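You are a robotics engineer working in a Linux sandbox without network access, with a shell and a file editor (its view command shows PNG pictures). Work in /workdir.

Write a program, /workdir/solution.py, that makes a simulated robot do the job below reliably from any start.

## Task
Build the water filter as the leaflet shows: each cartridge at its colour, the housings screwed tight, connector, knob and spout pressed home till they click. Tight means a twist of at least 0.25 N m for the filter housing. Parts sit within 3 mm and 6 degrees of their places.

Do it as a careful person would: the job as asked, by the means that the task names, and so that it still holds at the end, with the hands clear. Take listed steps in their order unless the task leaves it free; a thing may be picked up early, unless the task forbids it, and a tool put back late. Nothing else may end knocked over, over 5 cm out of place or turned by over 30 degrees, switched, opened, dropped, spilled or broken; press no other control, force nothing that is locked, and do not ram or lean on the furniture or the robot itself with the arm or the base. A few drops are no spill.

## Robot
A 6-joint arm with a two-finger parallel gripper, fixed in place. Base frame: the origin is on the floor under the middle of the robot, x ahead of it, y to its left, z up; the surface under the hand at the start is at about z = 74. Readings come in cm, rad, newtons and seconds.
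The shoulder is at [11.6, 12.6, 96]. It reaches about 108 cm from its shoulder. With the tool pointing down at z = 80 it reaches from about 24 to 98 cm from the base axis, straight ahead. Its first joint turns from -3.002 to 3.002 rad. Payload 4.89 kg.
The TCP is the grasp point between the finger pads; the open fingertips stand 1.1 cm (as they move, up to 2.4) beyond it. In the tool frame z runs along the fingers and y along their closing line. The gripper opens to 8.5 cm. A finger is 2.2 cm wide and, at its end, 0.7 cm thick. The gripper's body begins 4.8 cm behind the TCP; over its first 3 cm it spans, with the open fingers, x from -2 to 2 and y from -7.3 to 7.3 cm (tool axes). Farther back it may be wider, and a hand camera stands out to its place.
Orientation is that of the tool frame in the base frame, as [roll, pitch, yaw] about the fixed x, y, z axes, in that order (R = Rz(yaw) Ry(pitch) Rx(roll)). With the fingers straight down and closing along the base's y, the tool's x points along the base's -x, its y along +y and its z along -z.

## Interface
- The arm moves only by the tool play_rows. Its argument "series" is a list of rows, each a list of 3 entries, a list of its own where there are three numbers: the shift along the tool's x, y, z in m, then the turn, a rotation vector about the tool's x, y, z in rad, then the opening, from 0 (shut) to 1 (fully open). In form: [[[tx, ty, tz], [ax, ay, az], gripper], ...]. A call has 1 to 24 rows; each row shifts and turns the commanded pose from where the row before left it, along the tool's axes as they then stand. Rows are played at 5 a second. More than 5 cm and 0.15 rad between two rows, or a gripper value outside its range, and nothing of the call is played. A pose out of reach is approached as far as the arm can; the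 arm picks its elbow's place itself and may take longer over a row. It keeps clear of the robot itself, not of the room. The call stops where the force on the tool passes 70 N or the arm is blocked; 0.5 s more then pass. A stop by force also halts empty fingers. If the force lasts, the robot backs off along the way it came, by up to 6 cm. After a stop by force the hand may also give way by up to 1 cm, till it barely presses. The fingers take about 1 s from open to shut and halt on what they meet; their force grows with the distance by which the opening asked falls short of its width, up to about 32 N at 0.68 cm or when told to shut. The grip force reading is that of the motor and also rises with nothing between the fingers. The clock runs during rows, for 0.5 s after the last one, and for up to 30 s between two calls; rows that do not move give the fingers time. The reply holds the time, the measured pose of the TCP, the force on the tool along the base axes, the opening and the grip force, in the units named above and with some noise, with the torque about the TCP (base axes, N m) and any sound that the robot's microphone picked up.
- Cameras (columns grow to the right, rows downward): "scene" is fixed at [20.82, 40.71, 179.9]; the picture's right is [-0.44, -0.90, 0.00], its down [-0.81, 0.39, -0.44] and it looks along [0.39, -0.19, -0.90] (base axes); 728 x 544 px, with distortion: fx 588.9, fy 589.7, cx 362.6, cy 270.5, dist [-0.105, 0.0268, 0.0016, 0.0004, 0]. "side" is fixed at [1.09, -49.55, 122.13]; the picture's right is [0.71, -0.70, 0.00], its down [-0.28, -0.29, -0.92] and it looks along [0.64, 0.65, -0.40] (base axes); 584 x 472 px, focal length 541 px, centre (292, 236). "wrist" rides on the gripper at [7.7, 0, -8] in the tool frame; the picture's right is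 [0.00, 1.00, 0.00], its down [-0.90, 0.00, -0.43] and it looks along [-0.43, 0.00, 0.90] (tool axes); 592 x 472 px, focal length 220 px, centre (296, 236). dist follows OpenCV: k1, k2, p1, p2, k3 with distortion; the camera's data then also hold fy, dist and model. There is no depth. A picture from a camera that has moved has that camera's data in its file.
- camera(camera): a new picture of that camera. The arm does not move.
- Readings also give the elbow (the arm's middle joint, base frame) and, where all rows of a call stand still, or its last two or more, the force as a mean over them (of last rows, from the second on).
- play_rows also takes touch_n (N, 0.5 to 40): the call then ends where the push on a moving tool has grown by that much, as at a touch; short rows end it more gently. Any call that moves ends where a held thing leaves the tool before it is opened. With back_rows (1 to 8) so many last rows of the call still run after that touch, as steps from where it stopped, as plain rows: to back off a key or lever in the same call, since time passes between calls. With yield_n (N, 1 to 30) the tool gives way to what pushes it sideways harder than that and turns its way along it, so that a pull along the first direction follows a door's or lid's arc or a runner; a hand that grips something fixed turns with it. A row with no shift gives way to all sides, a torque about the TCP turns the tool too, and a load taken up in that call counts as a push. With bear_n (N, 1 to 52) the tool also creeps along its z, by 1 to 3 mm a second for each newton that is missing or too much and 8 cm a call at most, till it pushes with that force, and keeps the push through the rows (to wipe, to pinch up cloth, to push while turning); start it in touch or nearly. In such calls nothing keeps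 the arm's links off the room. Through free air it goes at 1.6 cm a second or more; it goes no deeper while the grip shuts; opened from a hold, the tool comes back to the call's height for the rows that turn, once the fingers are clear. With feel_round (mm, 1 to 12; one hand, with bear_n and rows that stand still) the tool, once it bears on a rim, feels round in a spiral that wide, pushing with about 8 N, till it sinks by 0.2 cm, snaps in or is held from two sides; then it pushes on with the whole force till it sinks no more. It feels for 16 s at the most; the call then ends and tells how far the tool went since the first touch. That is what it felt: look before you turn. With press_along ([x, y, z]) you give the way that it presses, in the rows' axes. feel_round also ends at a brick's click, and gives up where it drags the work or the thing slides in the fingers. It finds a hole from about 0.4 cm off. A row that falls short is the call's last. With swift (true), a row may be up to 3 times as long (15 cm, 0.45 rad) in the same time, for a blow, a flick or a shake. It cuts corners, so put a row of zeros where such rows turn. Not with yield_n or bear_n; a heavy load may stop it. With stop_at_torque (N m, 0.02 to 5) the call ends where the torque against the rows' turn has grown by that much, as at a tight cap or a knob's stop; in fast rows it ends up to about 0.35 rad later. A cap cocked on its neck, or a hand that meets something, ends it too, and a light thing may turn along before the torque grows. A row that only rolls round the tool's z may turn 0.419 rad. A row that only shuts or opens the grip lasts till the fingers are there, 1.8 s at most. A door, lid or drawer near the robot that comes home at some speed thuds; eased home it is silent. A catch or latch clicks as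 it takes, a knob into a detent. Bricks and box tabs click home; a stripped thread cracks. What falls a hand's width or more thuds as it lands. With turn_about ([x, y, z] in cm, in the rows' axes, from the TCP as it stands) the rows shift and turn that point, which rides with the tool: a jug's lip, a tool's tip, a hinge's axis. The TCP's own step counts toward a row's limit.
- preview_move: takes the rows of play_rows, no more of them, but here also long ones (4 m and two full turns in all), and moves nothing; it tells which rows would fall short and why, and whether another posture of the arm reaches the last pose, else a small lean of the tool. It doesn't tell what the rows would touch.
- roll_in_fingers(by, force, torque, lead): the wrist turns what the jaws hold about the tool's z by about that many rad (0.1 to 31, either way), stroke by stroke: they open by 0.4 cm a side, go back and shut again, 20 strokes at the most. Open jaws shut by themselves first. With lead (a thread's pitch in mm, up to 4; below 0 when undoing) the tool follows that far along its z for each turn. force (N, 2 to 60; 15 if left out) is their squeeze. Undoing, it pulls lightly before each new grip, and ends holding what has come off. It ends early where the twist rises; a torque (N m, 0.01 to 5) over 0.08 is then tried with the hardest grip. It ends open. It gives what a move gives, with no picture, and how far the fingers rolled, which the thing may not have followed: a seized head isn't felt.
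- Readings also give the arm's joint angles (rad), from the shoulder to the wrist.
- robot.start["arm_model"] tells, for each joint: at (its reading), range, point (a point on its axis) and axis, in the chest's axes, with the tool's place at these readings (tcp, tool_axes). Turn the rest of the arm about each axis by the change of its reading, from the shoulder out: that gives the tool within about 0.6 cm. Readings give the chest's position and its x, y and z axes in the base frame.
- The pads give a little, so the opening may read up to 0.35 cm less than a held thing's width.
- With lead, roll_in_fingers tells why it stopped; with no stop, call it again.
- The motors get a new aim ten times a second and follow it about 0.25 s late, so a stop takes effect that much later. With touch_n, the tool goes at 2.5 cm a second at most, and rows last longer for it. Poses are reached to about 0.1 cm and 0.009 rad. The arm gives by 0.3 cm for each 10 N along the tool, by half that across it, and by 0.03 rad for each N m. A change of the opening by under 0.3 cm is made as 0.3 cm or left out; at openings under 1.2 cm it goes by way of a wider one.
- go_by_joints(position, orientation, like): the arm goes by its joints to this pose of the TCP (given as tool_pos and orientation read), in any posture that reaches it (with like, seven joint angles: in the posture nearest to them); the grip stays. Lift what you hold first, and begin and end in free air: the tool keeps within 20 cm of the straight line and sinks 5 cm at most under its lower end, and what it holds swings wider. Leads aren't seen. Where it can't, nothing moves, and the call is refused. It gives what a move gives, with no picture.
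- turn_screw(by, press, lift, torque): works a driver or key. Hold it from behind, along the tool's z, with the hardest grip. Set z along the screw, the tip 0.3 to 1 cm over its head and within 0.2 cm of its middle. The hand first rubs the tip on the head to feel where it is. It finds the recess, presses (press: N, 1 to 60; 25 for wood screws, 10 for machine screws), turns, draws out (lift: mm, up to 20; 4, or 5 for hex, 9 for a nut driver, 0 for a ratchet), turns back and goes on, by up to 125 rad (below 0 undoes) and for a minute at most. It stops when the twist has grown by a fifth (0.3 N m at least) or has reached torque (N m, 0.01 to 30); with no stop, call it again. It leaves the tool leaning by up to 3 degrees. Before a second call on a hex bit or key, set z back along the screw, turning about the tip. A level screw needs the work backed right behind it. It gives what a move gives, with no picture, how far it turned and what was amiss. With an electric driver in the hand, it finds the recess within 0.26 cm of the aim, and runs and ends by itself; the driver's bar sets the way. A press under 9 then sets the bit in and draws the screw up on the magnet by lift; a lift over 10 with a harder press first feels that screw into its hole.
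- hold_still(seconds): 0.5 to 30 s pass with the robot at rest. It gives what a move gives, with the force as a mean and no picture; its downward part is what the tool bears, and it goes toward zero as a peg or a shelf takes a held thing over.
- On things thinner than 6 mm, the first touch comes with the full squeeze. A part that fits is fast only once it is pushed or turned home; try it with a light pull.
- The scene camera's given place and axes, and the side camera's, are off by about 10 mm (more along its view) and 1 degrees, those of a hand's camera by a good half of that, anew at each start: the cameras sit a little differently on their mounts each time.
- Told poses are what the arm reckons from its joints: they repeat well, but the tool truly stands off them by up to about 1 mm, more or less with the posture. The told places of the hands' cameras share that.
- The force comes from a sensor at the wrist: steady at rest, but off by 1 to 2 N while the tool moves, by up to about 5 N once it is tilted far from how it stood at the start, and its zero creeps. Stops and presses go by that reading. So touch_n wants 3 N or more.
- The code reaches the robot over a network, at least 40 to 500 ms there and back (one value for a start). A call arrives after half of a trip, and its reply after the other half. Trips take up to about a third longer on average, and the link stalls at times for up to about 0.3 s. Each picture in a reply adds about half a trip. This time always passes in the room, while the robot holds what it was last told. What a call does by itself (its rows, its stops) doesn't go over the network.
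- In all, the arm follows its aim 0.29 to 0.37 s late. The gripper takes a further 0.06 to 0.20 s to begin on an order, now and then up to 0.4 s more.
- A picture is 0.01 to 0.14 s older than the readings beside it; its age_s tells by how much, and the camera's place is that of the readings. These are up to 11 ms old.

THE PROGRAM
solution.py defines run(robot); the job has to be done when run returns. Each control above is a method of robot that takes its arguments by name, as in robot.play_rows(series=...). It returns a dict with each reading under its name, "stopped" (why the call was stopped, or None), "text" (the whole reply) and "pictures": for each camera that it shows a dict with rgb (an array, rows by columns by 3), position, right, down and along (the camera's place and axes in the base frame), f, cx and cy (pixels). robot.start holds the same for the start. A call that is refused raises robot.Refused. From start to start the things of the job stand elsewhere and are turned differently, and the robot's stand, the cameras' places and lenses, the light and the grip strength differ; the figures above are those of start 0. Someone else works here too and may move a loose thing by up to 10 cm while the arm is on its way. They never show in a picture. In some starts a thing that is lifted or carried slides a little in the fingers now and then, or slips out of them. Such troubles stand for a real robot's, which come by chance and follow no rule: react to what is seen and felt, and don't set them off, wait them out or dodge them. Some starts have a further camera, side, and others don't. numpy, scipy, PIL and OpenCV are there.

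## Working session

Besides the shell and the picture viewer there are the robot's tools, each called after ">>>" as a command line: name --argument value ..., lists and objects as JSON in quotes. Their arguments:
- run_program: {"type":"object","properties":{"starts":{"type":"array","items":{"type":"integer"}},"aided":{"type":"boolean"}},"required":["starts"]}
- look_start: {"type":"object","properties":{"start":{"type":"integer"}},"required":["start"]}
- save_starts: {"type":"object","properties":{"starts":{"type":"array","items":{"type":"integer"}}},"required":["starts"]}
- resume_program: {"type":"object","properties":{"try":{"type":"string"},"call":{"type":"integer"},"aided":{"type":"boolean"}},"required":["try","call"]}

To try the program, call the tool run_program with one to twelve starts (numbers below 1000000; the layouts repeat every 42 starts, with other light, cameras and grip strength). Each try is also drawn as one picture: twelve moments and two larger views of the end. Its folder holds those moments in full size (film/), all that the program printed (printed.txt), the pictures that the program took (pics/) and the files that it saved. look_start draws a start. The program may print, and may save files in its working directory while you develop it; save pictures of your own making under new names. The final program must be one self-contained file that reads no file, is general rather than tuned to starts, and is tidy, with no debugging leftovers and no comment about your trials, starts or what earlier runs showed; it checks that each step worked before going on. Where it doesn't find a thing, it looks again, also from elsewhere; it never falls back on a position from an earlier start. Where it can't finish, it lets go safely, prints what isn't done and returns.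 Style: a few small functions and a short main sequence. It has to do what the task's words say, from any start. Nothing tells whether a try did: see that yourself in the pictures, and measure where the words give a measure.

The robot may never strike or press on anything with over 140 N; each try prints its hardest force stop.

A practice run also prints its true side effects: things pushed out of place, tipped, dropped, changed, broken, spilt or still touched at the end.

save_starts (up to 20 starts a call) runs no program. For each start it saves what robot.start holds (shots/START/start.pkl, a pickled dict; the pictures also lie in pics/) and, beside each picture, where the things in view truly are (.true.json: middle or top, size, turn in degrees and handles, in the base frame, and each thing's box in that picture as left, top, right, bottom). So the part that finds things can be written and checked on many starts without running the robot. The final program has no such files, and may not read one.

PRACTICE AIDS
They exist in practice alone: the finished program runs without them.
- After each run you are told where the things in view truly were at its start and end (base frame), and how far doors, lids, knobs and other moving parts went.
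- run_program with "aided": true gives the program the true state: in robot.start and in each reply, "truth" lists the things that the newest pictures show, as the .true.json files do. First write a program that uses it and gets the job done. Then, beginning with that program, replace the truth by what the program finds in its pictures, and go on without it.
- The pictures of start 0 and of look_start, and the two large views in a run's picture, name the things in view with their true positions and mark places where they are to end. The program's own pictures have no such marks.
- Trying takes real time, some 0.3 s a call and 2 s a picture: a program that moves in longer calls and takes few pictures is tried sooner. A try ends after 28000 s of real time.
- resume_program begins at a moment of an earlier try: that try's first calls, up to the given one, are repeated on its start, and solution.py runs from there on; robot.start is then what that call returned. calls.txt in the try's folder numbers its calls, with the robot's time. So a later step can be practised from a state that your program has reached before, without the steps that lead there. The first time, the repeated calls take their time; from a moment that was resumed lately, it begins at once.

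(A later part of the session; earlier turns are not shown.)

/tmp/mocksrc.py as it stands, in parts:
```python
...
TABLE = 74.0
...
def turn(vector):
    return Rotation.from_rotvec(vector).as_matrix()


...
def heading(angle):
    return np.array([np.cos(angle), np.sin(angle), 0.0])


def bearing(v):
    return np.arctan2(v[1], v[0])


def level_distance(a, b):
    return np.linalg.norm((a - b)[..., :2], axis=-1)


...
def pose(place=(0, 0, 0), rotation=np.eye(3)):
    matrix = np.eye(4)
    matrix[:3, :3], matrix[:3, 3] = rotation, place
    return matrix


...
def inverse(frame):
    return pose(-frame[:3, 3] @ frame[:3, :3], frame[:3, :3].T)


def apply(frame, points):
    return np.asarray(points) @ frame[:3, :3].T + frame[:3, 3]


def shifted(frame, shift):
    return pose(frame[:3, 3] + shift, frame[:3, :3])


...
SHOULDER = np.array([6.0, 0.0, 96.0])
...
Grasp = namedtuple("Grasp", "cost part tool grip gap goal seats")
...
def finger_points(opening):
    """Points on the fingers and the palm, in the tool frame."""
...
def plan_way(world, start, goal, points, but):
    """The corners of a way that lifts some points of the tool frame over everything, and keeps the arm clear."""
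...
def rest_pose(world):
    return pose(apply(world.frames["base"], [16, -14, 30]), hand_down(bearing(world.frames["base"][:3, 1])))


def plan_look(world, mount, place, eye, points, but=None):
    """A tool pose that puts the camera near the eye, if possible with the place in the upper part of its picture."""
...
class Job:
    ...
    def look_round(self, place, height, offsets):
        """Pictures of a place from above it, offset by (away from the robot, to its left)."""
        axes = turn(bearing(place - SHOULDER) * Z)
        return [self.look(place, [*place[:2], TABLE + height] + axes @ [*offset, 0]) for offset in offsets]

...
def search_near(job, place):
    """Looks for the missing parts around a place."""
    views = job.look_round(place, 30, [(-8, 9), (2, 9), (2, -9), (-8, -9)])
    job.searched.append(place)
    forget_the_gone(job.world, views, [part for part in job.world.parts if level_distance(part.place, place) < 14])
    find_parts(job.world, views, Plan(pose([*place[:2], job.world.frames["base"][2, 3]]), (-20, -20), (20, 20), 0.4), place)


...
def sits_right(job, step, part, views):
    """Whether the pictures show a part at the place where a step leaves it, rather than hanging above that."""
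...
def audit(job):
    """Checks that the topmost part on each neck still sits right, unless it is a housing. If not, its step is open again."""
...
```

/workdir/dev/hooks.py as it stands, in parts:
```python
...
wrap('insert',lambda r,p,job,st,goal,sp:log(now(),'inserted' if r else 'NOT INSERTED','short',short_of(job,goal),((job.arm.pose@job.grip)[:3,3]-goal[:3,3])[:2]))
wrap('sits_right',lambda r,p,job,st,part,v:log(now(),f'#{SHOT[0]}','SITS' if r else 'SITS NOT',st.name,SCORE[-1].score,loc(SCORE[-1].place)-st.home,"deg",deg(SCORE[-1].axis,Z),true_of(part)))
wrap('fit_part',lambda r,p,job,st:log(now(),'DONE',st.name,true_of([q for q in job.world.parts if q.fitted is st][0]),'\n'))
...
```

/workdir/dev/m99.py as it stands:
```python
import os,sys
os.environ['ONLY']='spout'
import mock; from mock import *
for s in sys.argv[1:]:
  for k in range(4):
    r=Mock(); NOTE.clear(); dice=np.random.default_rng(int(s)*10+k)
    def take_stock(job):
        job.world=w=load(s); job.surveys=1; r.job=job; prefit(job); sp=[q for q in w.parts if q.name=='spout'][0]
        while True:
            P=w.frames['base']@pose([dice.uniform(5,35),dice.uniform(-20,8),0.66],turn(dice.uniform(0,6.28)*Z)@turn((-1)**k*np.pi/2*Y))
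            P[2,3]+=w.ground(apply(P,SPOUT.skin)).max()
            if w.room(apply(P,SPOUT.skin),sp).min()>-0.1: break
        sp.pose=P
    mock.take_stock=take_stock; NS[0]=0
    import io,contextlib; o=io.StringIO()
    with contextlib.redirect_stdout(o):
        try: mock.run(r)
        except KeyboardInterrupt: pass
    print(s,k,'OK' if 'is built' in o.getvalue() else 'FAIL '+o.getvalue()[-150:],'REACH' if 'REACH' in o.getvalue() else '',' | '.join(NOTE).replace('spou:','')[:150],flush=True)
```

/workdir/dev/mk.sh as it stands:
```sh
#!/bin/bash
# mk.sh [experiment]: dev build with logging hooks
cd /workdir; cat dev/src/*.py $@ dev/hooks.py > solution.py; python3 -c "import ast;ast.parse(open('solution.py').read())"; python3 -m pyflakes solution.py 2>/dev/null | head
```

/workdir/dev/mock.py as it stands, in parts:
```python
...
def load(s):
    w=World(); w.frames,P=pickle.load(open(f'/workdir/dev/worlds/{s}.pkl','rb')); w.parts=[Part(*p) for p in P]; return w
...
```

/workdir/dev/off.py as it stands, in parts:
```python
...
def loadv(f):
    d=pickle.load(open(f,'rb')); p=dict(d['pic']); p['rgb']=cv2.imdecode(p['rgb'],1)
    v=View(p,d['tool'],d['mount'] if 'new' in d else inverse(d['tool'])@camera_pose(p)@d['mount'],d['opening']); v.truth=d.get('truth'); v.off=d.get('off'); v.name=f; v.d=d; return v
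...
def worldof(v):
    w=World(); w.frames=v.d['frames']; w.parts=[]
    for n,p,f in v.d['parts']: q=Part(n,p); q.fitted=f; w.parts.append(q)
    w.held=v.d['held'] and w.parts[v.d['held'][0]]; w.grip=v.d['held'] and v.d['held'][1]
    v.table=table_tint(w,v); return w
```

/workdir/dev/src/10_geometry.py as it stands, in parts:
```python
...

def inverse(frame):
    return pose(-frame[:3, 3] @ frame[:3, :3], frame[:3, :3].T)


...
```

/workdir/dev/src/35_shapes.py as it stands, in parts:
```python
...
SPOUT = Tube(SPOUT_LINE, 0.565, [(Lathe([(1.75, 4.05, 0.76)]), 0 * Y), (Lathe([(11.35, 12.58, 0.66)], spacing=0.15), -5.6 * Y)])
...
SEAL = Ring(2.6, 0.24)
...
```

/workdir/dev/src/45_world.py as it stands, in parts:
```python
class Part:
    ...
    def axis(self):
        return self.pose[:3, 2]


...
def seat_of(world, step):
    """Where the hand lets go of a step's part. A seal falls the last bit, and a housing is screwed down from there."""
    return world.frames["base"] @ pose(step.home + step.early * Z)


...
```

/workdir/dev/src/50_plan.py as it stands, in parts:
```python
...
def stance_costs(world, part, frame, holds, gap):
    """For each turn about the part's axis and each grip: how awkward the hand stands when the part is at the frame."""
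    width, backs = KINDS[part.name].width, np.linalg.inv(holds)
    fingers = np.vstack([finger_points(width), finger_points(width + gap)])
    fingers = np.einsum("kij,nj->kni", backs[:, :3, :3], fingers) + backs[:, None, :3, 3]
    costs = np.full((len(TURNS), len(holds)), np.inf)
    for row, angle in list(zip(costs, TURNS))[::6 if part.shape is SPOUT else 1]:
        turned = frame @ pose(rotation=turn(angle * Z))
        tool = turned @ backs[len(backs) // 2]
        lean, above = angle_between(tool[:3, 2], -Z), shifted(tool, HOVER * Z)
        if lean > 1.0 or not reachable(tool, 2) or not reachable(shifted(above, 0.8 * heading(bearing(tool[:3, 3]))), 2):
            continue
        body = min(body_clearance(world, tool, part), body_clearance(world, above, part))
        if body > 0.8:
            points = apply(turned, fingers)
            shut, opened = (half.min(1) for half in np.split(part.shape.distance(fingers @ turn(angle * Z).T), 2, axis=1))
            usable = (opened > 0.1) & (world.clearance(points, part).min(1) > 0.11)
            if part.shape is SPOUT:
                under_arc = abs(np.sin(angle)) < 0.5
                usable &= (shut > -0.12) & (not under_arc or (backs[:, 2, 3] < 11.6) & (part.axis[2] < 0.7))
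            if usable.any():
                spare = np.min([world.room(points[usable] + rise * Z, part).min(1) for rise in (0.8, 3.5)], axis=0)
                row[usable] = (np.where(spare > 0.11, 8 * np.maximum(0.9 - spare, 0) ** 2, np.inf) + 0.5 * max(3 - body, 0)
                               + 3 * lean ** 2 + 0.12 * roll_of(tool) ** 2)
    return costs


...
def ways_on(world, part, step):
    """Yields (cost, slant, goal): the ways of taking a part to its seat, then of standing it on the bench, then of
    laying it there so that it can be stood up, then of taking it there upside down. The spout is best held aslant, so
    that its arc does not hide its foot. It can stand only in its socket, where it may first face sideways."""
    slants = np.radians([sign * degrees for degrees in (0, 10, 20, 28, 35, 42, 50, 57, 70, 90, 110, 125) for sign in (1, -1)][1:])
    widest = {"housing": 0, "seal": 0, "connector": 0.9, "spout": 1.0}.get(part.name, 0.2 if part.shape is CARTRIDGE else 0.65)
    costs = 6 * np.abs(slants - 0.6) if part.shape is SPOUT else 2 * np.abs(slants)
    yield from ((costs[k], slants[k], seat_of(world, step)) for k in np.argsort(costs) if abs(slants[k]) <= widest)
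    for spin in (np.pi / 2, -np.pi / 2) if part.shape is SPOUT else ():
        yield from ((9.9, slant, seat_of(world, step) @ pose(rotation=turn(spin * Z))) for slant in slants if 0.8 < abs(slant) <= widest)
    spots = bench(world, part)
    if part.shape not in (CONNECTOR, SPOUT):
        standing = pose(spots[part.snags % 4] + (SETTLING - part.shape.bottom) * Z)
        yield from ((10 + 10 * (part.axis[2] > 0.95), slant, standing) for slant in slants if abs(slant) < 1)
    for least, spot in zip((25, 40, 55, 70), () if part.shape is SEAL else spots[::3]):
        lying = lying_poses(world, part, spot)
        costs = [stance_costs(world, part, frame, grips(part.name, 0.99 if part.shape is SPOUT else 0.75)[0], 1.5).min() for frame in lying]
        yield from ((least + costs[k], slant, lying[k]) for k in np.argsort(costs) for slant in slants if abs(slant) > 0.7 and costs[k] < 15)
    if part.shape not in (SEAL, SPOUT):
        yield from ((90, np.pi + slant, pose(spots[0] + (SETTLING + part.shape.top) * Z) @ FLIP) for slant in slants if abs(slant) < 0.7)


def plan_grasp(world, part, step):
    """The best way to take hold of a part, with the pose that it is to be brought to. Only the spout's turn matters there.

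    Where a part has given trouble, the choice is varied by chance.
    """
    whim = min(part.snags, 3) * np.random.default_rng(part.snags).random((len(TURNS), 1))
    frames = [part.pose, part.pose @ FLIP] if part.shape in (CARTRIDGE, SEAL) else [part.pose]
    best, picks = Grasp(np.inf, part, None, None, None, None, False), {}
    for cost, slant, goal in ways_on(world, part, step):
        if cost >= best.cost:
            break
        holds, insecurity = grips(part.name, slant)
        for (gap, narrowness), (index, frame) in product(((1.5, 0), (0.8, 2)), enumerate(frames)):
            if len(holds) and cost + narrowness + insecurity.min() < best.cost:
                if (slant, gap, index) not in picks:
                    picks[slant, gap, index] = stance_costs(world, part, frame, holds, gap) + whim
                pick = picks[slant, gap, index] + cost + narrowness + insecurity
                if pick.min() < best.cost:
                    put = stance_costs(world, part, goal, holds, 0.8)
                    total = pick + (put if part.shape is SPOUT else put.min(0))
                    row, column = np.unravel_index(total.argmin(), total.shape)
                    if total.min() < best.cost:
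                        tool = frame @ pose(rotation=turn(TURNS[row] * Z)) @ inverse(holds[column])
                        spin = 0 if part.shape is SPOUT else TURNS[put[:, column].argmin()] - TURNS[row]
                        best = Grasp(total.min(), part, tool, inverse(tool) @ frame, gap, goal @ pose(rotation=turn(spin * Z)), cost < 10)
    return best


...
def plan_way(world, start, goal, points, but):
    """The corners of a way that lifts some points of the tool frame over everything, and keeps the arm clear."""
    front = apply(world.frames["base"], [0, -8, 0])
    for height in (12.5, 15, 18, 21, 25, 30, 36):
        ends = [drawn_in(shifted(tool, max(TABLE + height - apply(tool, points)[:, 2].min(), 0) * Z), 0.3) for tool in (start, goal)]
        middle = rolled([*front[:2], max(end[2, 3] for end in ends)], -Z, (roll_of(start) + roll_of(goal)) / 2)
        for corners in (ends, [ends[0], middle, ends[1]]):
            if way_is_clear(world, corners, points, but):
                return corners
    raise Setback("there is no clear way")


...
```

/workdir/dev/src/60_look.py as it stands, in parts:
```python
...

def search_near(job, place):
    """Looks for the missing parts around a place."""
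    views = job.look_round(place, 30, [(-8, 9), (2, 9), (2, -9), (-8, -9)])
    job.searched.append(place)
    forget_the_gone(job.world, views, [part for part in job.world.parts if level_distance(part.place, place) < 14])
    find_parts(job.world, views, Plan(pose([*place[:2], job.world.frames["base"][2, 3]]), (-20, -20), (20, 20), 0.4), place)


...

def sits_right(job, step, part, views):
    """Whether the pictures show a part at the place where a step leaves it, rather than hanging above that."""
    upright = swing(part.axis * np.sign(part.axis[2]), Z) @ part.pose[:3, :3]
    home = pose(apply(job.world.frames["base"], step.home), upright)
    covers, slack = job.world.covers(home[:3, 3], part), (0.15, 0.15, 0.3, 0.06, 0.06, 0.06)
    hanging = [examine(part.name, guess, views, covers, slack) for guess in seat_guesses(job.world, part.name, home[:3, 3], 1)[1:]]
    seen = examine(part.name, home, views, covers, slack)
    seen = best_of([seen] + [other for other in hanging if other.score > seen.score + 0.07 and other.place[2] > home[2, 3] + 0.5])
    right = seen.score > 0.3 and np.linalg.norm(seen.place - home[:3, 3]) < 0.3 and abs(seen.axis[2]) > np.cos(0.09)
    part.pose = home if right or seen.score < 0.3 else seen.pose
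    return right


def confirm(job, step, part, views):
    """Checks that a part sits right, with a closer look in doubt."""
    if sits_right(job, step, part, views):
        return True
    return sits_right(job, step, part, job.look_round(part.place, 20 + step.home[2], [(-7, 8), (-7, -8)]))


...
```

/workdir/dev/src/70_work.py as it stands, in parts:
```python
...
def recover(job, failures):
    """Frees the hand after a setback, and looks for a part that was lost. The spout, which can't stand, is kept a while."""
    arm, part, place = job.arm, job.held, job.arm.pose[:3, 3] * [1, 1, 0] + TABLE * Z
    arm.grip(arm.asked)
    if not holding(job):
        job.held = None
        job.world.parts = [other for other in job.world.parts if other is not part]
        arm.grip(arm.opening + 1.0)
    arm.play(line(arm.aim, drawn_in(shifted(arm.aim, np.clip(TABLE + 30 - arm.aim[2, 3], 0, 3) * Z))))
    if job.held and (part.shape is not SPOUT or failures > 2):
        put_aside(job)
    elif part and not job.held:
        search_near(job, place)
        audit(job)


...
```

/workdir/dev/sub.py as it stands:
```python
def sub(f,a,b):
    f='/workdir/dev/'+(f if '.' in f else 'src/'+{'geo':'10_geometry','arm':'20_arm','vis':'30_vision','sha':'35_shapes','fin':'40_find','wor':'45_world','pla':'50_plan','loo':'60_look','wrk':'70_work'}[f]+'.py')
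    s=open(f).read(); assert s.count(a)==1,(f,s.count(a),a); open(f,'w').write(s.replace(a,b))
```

```bash
cd /workdir/dev; grep -n "inverse\|linalg.inv" src/30_vision.py src/35_shapes.py src/40_find.py src/45_world.py | head -30; grep -n -A6 "def camera_pose" src/30_vision.py
python3 - <<'E'
from sub import sub
sub('geo','''def inverse(frame):
    return pose(-frame[:3, 3] @ frame[:3, :3], frame[:3, :3].T)
''','''def inverse(frame):
    return np.linalg.inv(frame)
''')
sub('pla','KINDS[part.name].width, np.linalg.inv(holds)','KINDS[part.name].width, inverse(holds)')
sub('pla','''        for corners in (ends, [ends[0], middle, ends[1]]):
''','''        wide = [shifted(end, max(48 - level_distance(end[:3, 3], SHOULDER), 0) * heading(bearing(end[:3, 3] - SHOULDER))) for end in ends]
        for corners in (ends, [ends[0], middle, ends[1]], [ends[0], wide[0], middle, wide[1], ends[1]]):
''')
sub('pla','''It can stand only in its socket, where it may first face sideways."""''','''It can stand only in its socket, where it may first face another way."""''')
sub('pla','''    for spin in (np.pi / 2, -np.pi / 2) if part.shape is SPOUT else ():
        yield from ((9.9, slant, seat_of(world, step) @ pose(rotation=turn(spin * Z))) for slant in slants if 0.8 < abs(slant) <= widest)
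''','''    for cost, spin in ((9.9, np.pi / 2), (9.9, -np.pi / 2), (18, np.pi)) if part.shape is SPOUT else ():
        spun = seat_of(world, step) @ pose(rotation=turn(spin * Z))
        if np.abs(spun - part.pose)[:3, :3].max() > 0.5:
            yield from ((cost, slant, spun) for slant in slants if (abs(slant) > 0.8 or part.axis[2] > 0.95) and abs(slant) <= widest)
''')
sub('pla','''                        best = Grasp(total.min(), part, tool, inverse(tool) @ frame, gap, goal @ pose(rotation=turn(spin * Z)), cost < 10)
''','''                        seats = np.allclose(goal[:, 3], seat_of(world, step)[:, 3])
                        best = Grasp(total.min(), part, tool, inverse(tool) @ frame, gap, goal @ pose(rotation=turn(spin * Z)), seats)
''')
sub('loo','''def sits_right(job, step, part, views):
''','''def sits_right(job, step, part, views, enough):
''')
sub('loo','''    right = seen.score > 0.3 and np''','''    right = seen.score > enough and np''')
sub('loo','''    """Checks that a part sits right, with a closer look in doubt."""
    if sits_right(job, step, part, views):
        return True
    return sits_right(job, step, part, job.look_round(part.place, 20 + step.home[2], [(-7, 8), (-7, -8)]))
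''','''    """Checks that a part sits right, with a closer look in doubt. A hanging seal looks much like a seated one, and so a
    seal has to match well, unless it has been looked over several times."""
    enough = max(0.54 - 0.04 * part.snags, 0.3) if part.shape is SEAL else 0.3
    if sits_right(job, step, part, views, 0.6 if part.shape is SEAL else enough):
        return True
    return sits_right(job, step, part, job.look_round(part.place, 20 + step.home[2], [(-7, 8), (-7, -8)]), enough)
''')
sub('wrk','''        search_near(job, place)
        audit(job)
''','''        search_near(job, place)
    if part and not job.held:
        audit(job)
''')
sub('wrk','''and looks for a part that was lost. The spout, which can't stand, is kept a while."""''','''looks for a part that was lost, and checks the work so far. The spout, which
    can't stand, is kept in the hand for a while."""''')
E
sed -i "s/wrap('sits_right',lambda r,p,job,st,part,v:/wrap('sits_right',lambda r,p,job,st,part,v,e:/" hooks.py
cat > m103.py <<'E'
from off import *
v=loadv('../runs/027_start157/v106_search_near.pkl'); w=worldof(v); B=w.frames['base']
start=shifted(v.tool,0*Z); pts=finger_points(3.3)[::2]
for z in (start[2,3],104):
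    start[2,3]=z
    try: print([c[:3,3].round(0) for c in plan_way(w,start,rest_pose(w),pts,None)])
    except Setback as e: print(e)
# sweep
import time
dice=np.random.default_rng(0); bad=0; n=0; t=time.time()
for k in range(150):
    place=apply(B,[dice.uniform(-60,56),dice.uniform(-42,30),0]); axes=turn(bearing(place-SHOULDER)*Z)
    off=[(-8, 9), (2, 9), (2, -9), (-8, -9),(-3,7),(-3,-7),(-11,-4)][k%7]; h=30 if k%7<4 else 21
    g=plan_look(w,v.d['mount'],place,[*place[:2],TABLE+h]+axes@[*off,0],pts); r=[]
    for a,b in ((rest_pose(w),g),(g,rest_pose(w))):
        try: r.append(len(plan_way(w,a,b,pts,None)))
        except Setback: r.append(0)
    if 0 in r or 5 in r: print(place.round(0),g[:3,3].round(0),r)
print(time.time()-t)
E
python3 m103.py
```

```text
src/30_vision.py:69:            clear |= np.abs(apply(inverse(self.tool), points)[..., 1]) < self.opening / 2 - 0.1
src/30_vision.py:72:            clear &= ~shape.hides(apply(inverse(place), points), apply(inverse(place), self.eye))
src/30_vision.py:113:    points, tangents, outward, polarity = shape.outline(apply(inverse(frame), view.eye))
src/30_vision.py:117:    local = apply(inverse(view.pose), points)
src/30_vision.py:133:    stiffness[:6, :6] = np.linalg.inv(slack if np.ndim(slack) == 2 else np.diag(np.square(slack)))
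src/45_world.py:38:            back = inverse(frame)
src/45_world.py:55:        return block.distance(apply(inverse(self.frames["leaflet"] @ frame), points)).min(initial=np.inf)
src/45_world.py:67:            inside = (np.abs(apply(inverse(self.frames[name]), points)[..., :2]) < block.half[:2]).all(-1)
src/45_world.py:70:                height[inside & (np.abs(apply(inverse(self.frames[name]), points)[..., 1] + 8) < 3.2)] += RAIL
src/45_world.py:137:    distance = shape.distance(apply(inverse(rest), np.stack([x, y, z], -1)))
src/45_world.py:186:    points, tangents = (column[::len(column) // 40 + 1] for column in shape.outline(apply(inverse(rest), view.eye - middle))[:2])
src/45_world.py:287:        guess = part.pose @ middle @ jolt @ inverse(middle)
30:def camera_pose(picture):
31-    axes = np.array([picture["right"], picture["down"], picture["along"]]).T
32-    return pose(picture["position"], Rotation.from_matrix(axes).as_matrix())
33-
34-
35-class View:
36-    """A picture with its camera. For the hand's camera, the tool pose, the mount and the opening are given."""
[array([ 11., -30.,  96.]), array([ 14., -47.,  96.]), array([ 51.,  15., 104.]), array([ 54.,  -1., 104.]), array([ 44.,  -1., 104.])]
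[array([ 11., -30., 104.]), array([ 14., -47., 104.]), array([ 51.,  15., 104.]), array([ 54.,  -1., 104.]), array([ 44.,  -1., 104.])]
[ 17. -23.  74.] [ 13. -31.  87.] [5, 5]
[ 17. -22.  74.] [ 14. -35.  96.] [5, 5]
6.639975309371948
```

```bash
cd /workdir/dev; ls worlds | tr '\n' ' '; python3 - <<'E'
from off import *
for run,s in (('027_start226',226),('027_start228',228),('027_start235',235),('027_start157',157),('027_start154',154)):
    fs=sorted(glob.glob(f'../runs/{run}/v*_inspect.pkl')); v=loadv(fs[0]); d=v.d
    print(run,len(d['parts']),list(d['frames']),d['frames']['base'][:3,3])
    pickle.dump((d['frames'],[(n,p) for n,p,f in d['parts']]),open(f'worlds/{s}.pkl','wb'))
E
python3 -c "
import pickle; w=pickle.load(open('/workdir/dev/worlds/1.pkl','rb')); print([len(p) for p in w[1]])"
(timeout 500 python3 m99.py 226 228 235 > /tmp/a1.txt &  timeout 500 python3 m99.py 157 154 1 > /tmp/a2.txt; wait); cat /tmp/a1.txt /tmp/a2.txt
```

```text
0.pkl 1.pkl 10.pkl 11.pkl 2.pkl 3.pkl 4.pkl 5.pkl 6.pkl 7.pkl 8.pkl 9.pkl 027_start226 16 ['base', 'seal board', 'spout board', 'leaflet', 'basket', 'wall'] [56.318 19.919 73.962]
027_start228 16 ['base', 'seal board', 'spout board', 'leaflet', 'basket', 'wall'] [70.923 18.472 73.885]
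027_start235 16 ['base', 'seal board', 'spout board', 'leaflet', 'basket', 'wall'] [60.433 19.813 73.967]
027_start157 16 ['base', 'seal board', 'spout board', 'leaflet', 'basket', 'wall'] [59.336 13.744 73.936]
027_start154 16 ['base', 'seal board', 'spout board', 'leaflet', 'basket', 'wall'] [40.859 55.182 73.913]
[3, 3, 3, 3, 3, 3, 3, 3, 3, 3, 3, 3, 3, 3, 3, 3]
226 0 OK  seat c29 b-57 l33 | (14s 11) | seat c11 b-0 l0 | seat c3 b-28 l28
226 1 OK  seat c12 b-42 l48 | seat c2 b-28 l28
226 2 OK  seat c14 b-42 l48 | seat c2 b-28 l28
226 3 OK  lie c30 b-90 l0 | seat c12 b-42 l48 | seat c2 b-28 l28
228 0 OK  seat c19 b-57 l33 | seat c3 b-28 l28
228 1 OK  seat c12 b-42 l48 | seat c2 b-28 l28
228 2 OK  seat c11 b-35 l55 | seat c2 b-28 l28
228 3 OK  lie c30 b-90 l0 | seat c13 b-57 l33 | seat c2 b-28 l28
235 0 OK  lie c35 b125 l35 | seat c20 b-57 l33 | seat c3 b-28 l28
235 1 OK  seat c9 b-35 l55 | seat c2 b-28 l28
235 2 OK  (5s inf) | (5s inf) | seat c21 b-57 l33 | seat c3 b-28 l28
235 3 OK  seat c13 b-50 l40 | seat c2 b-28 l28
157 0 OK  seat c22 b-50 l40 | seat c3 b-28 l28
157 1 OK  seat c9 b-35 l55 | seat c2 b-28 l28
157 2 OK  seat c20 b-50 l40 | seat c3 b-28 l28
157 3 OK  lie c33 b110 l20 | seat c13 b-57 l33 | seat c2 b-28 l28
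154 0 OK  seat c20 b-57 l33 | seat c3 b-28 l28
154 1 OK  seat c13 b-50 l40 | seat c2 b-28 l28
154 2 OK  seat c21 b-57 l33 | seat c3 b-28 l28
154 3 OK  seat c13 b-50 l40 | seat c2 b-28 l28
1 0 OK  lie c31 b-90 l0 | seat c19 b-57 l33 | seat c3 b-28 l28
1 1 OK  seat c14 b-57 l33 | seat c2 b-28 l28
1 2 OK  lie c30 b-90 l0 | seat c19 b-57 l33 | seat c3 b-28 l28
1 3 OK  lie c30 b-90 l0 | seat c13 b-57 l33 | seat c2 b-28 l28
```

```bash
cd /workdir/dev; (timeout 400 python3 mock.py 1 3 226 > /tmp/a1.txt &  timeout 400 python3 mock.py 5 8 154 > /tmp/a2.txt; wait); cat /tmp/a1.txt /tmp/a2.txt; cat src/*.py > /tmp/final.py; python3 lint.py /tmp/final.py; awk 'length>150' /tmp/final.py | wc -l; cp -r src old/src_run028; cd ..; dev/mk.sh
```

```text
The filter is built.
1 sim 937 calls 391 pics 122 cpu 56 carb:lie c32 b-90 l26 | carb:up c15 b-42 l48 | mine:up c21 b-20 l20 | (7s 3) | hous:up c15 b-42 l50 | hous:up c16 b57 l34 | conn:lie c30 b-90 l19 | conn:seat c8 b-42 l48 | (8s 5) | coll:seat c5 b-10 l22 | spou:seat c3 b-28 l32
The filter is built.
3 sim 817 calls 335 pics 102 cpu 40 mine:up c16 b57 l34 | (7s 3) | (6s 3) | conn:seat c14 b-50 l42n | coll:seat c5 b-10 l19 | spou:seat c3 b-28 l32
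The filter is built.
226 sim 922 calls 382 pics 118 cpu 61 sedi:lie c30 b90 l6 | sedi:up c15 b-42 l48 | (7s 3) | (9s 3) | hous:lie c29 b-90 l6 | hous:up c15 b-42 l48 | conn:seat c7 b-35 l37 | coll:up c14 b-35 l15 | spou:seat c3 b-28 l32
The filter is built.
5 sim 838 calls 353 pics 110 cpu 45 mine:up c21 b-20 l20 | (6s 3) | (7s 3) | hous:up c15 b50 l41 | conn:lie c31 b110 l22 | conn:seat c9 b-42 l48 | spou:seat c3 b-28 l32
The filter is built.
8 sim 832 calls 346 pics 106 cpu 38 cap:seat c5 b10 l10 | hous:lie c29 b-90 l4 | hous:up c15 b-42 l48 | conn:seat c11 b-50 l45 | spou:seat c3 b-28 l32
The filter is built.
154 sim 850 calls 356 pics 110 cpu 49 mine:up c21 b-20 l20 | (7s 3) | (7s 3) | (7s 3) | hous:lie c30 b-90 l18 | hous:up c15 b-35 l55 | conn:seat c9 b42 l50 | spou:seat c3 b-28 l32
unused outline {'eye'}
unused globals {'y', 'filling', 'a', 'neck', 'run', 'place', 'hole', 'radius', 'z', 'x'}
attrs never read set()
methods never used set()
0
```

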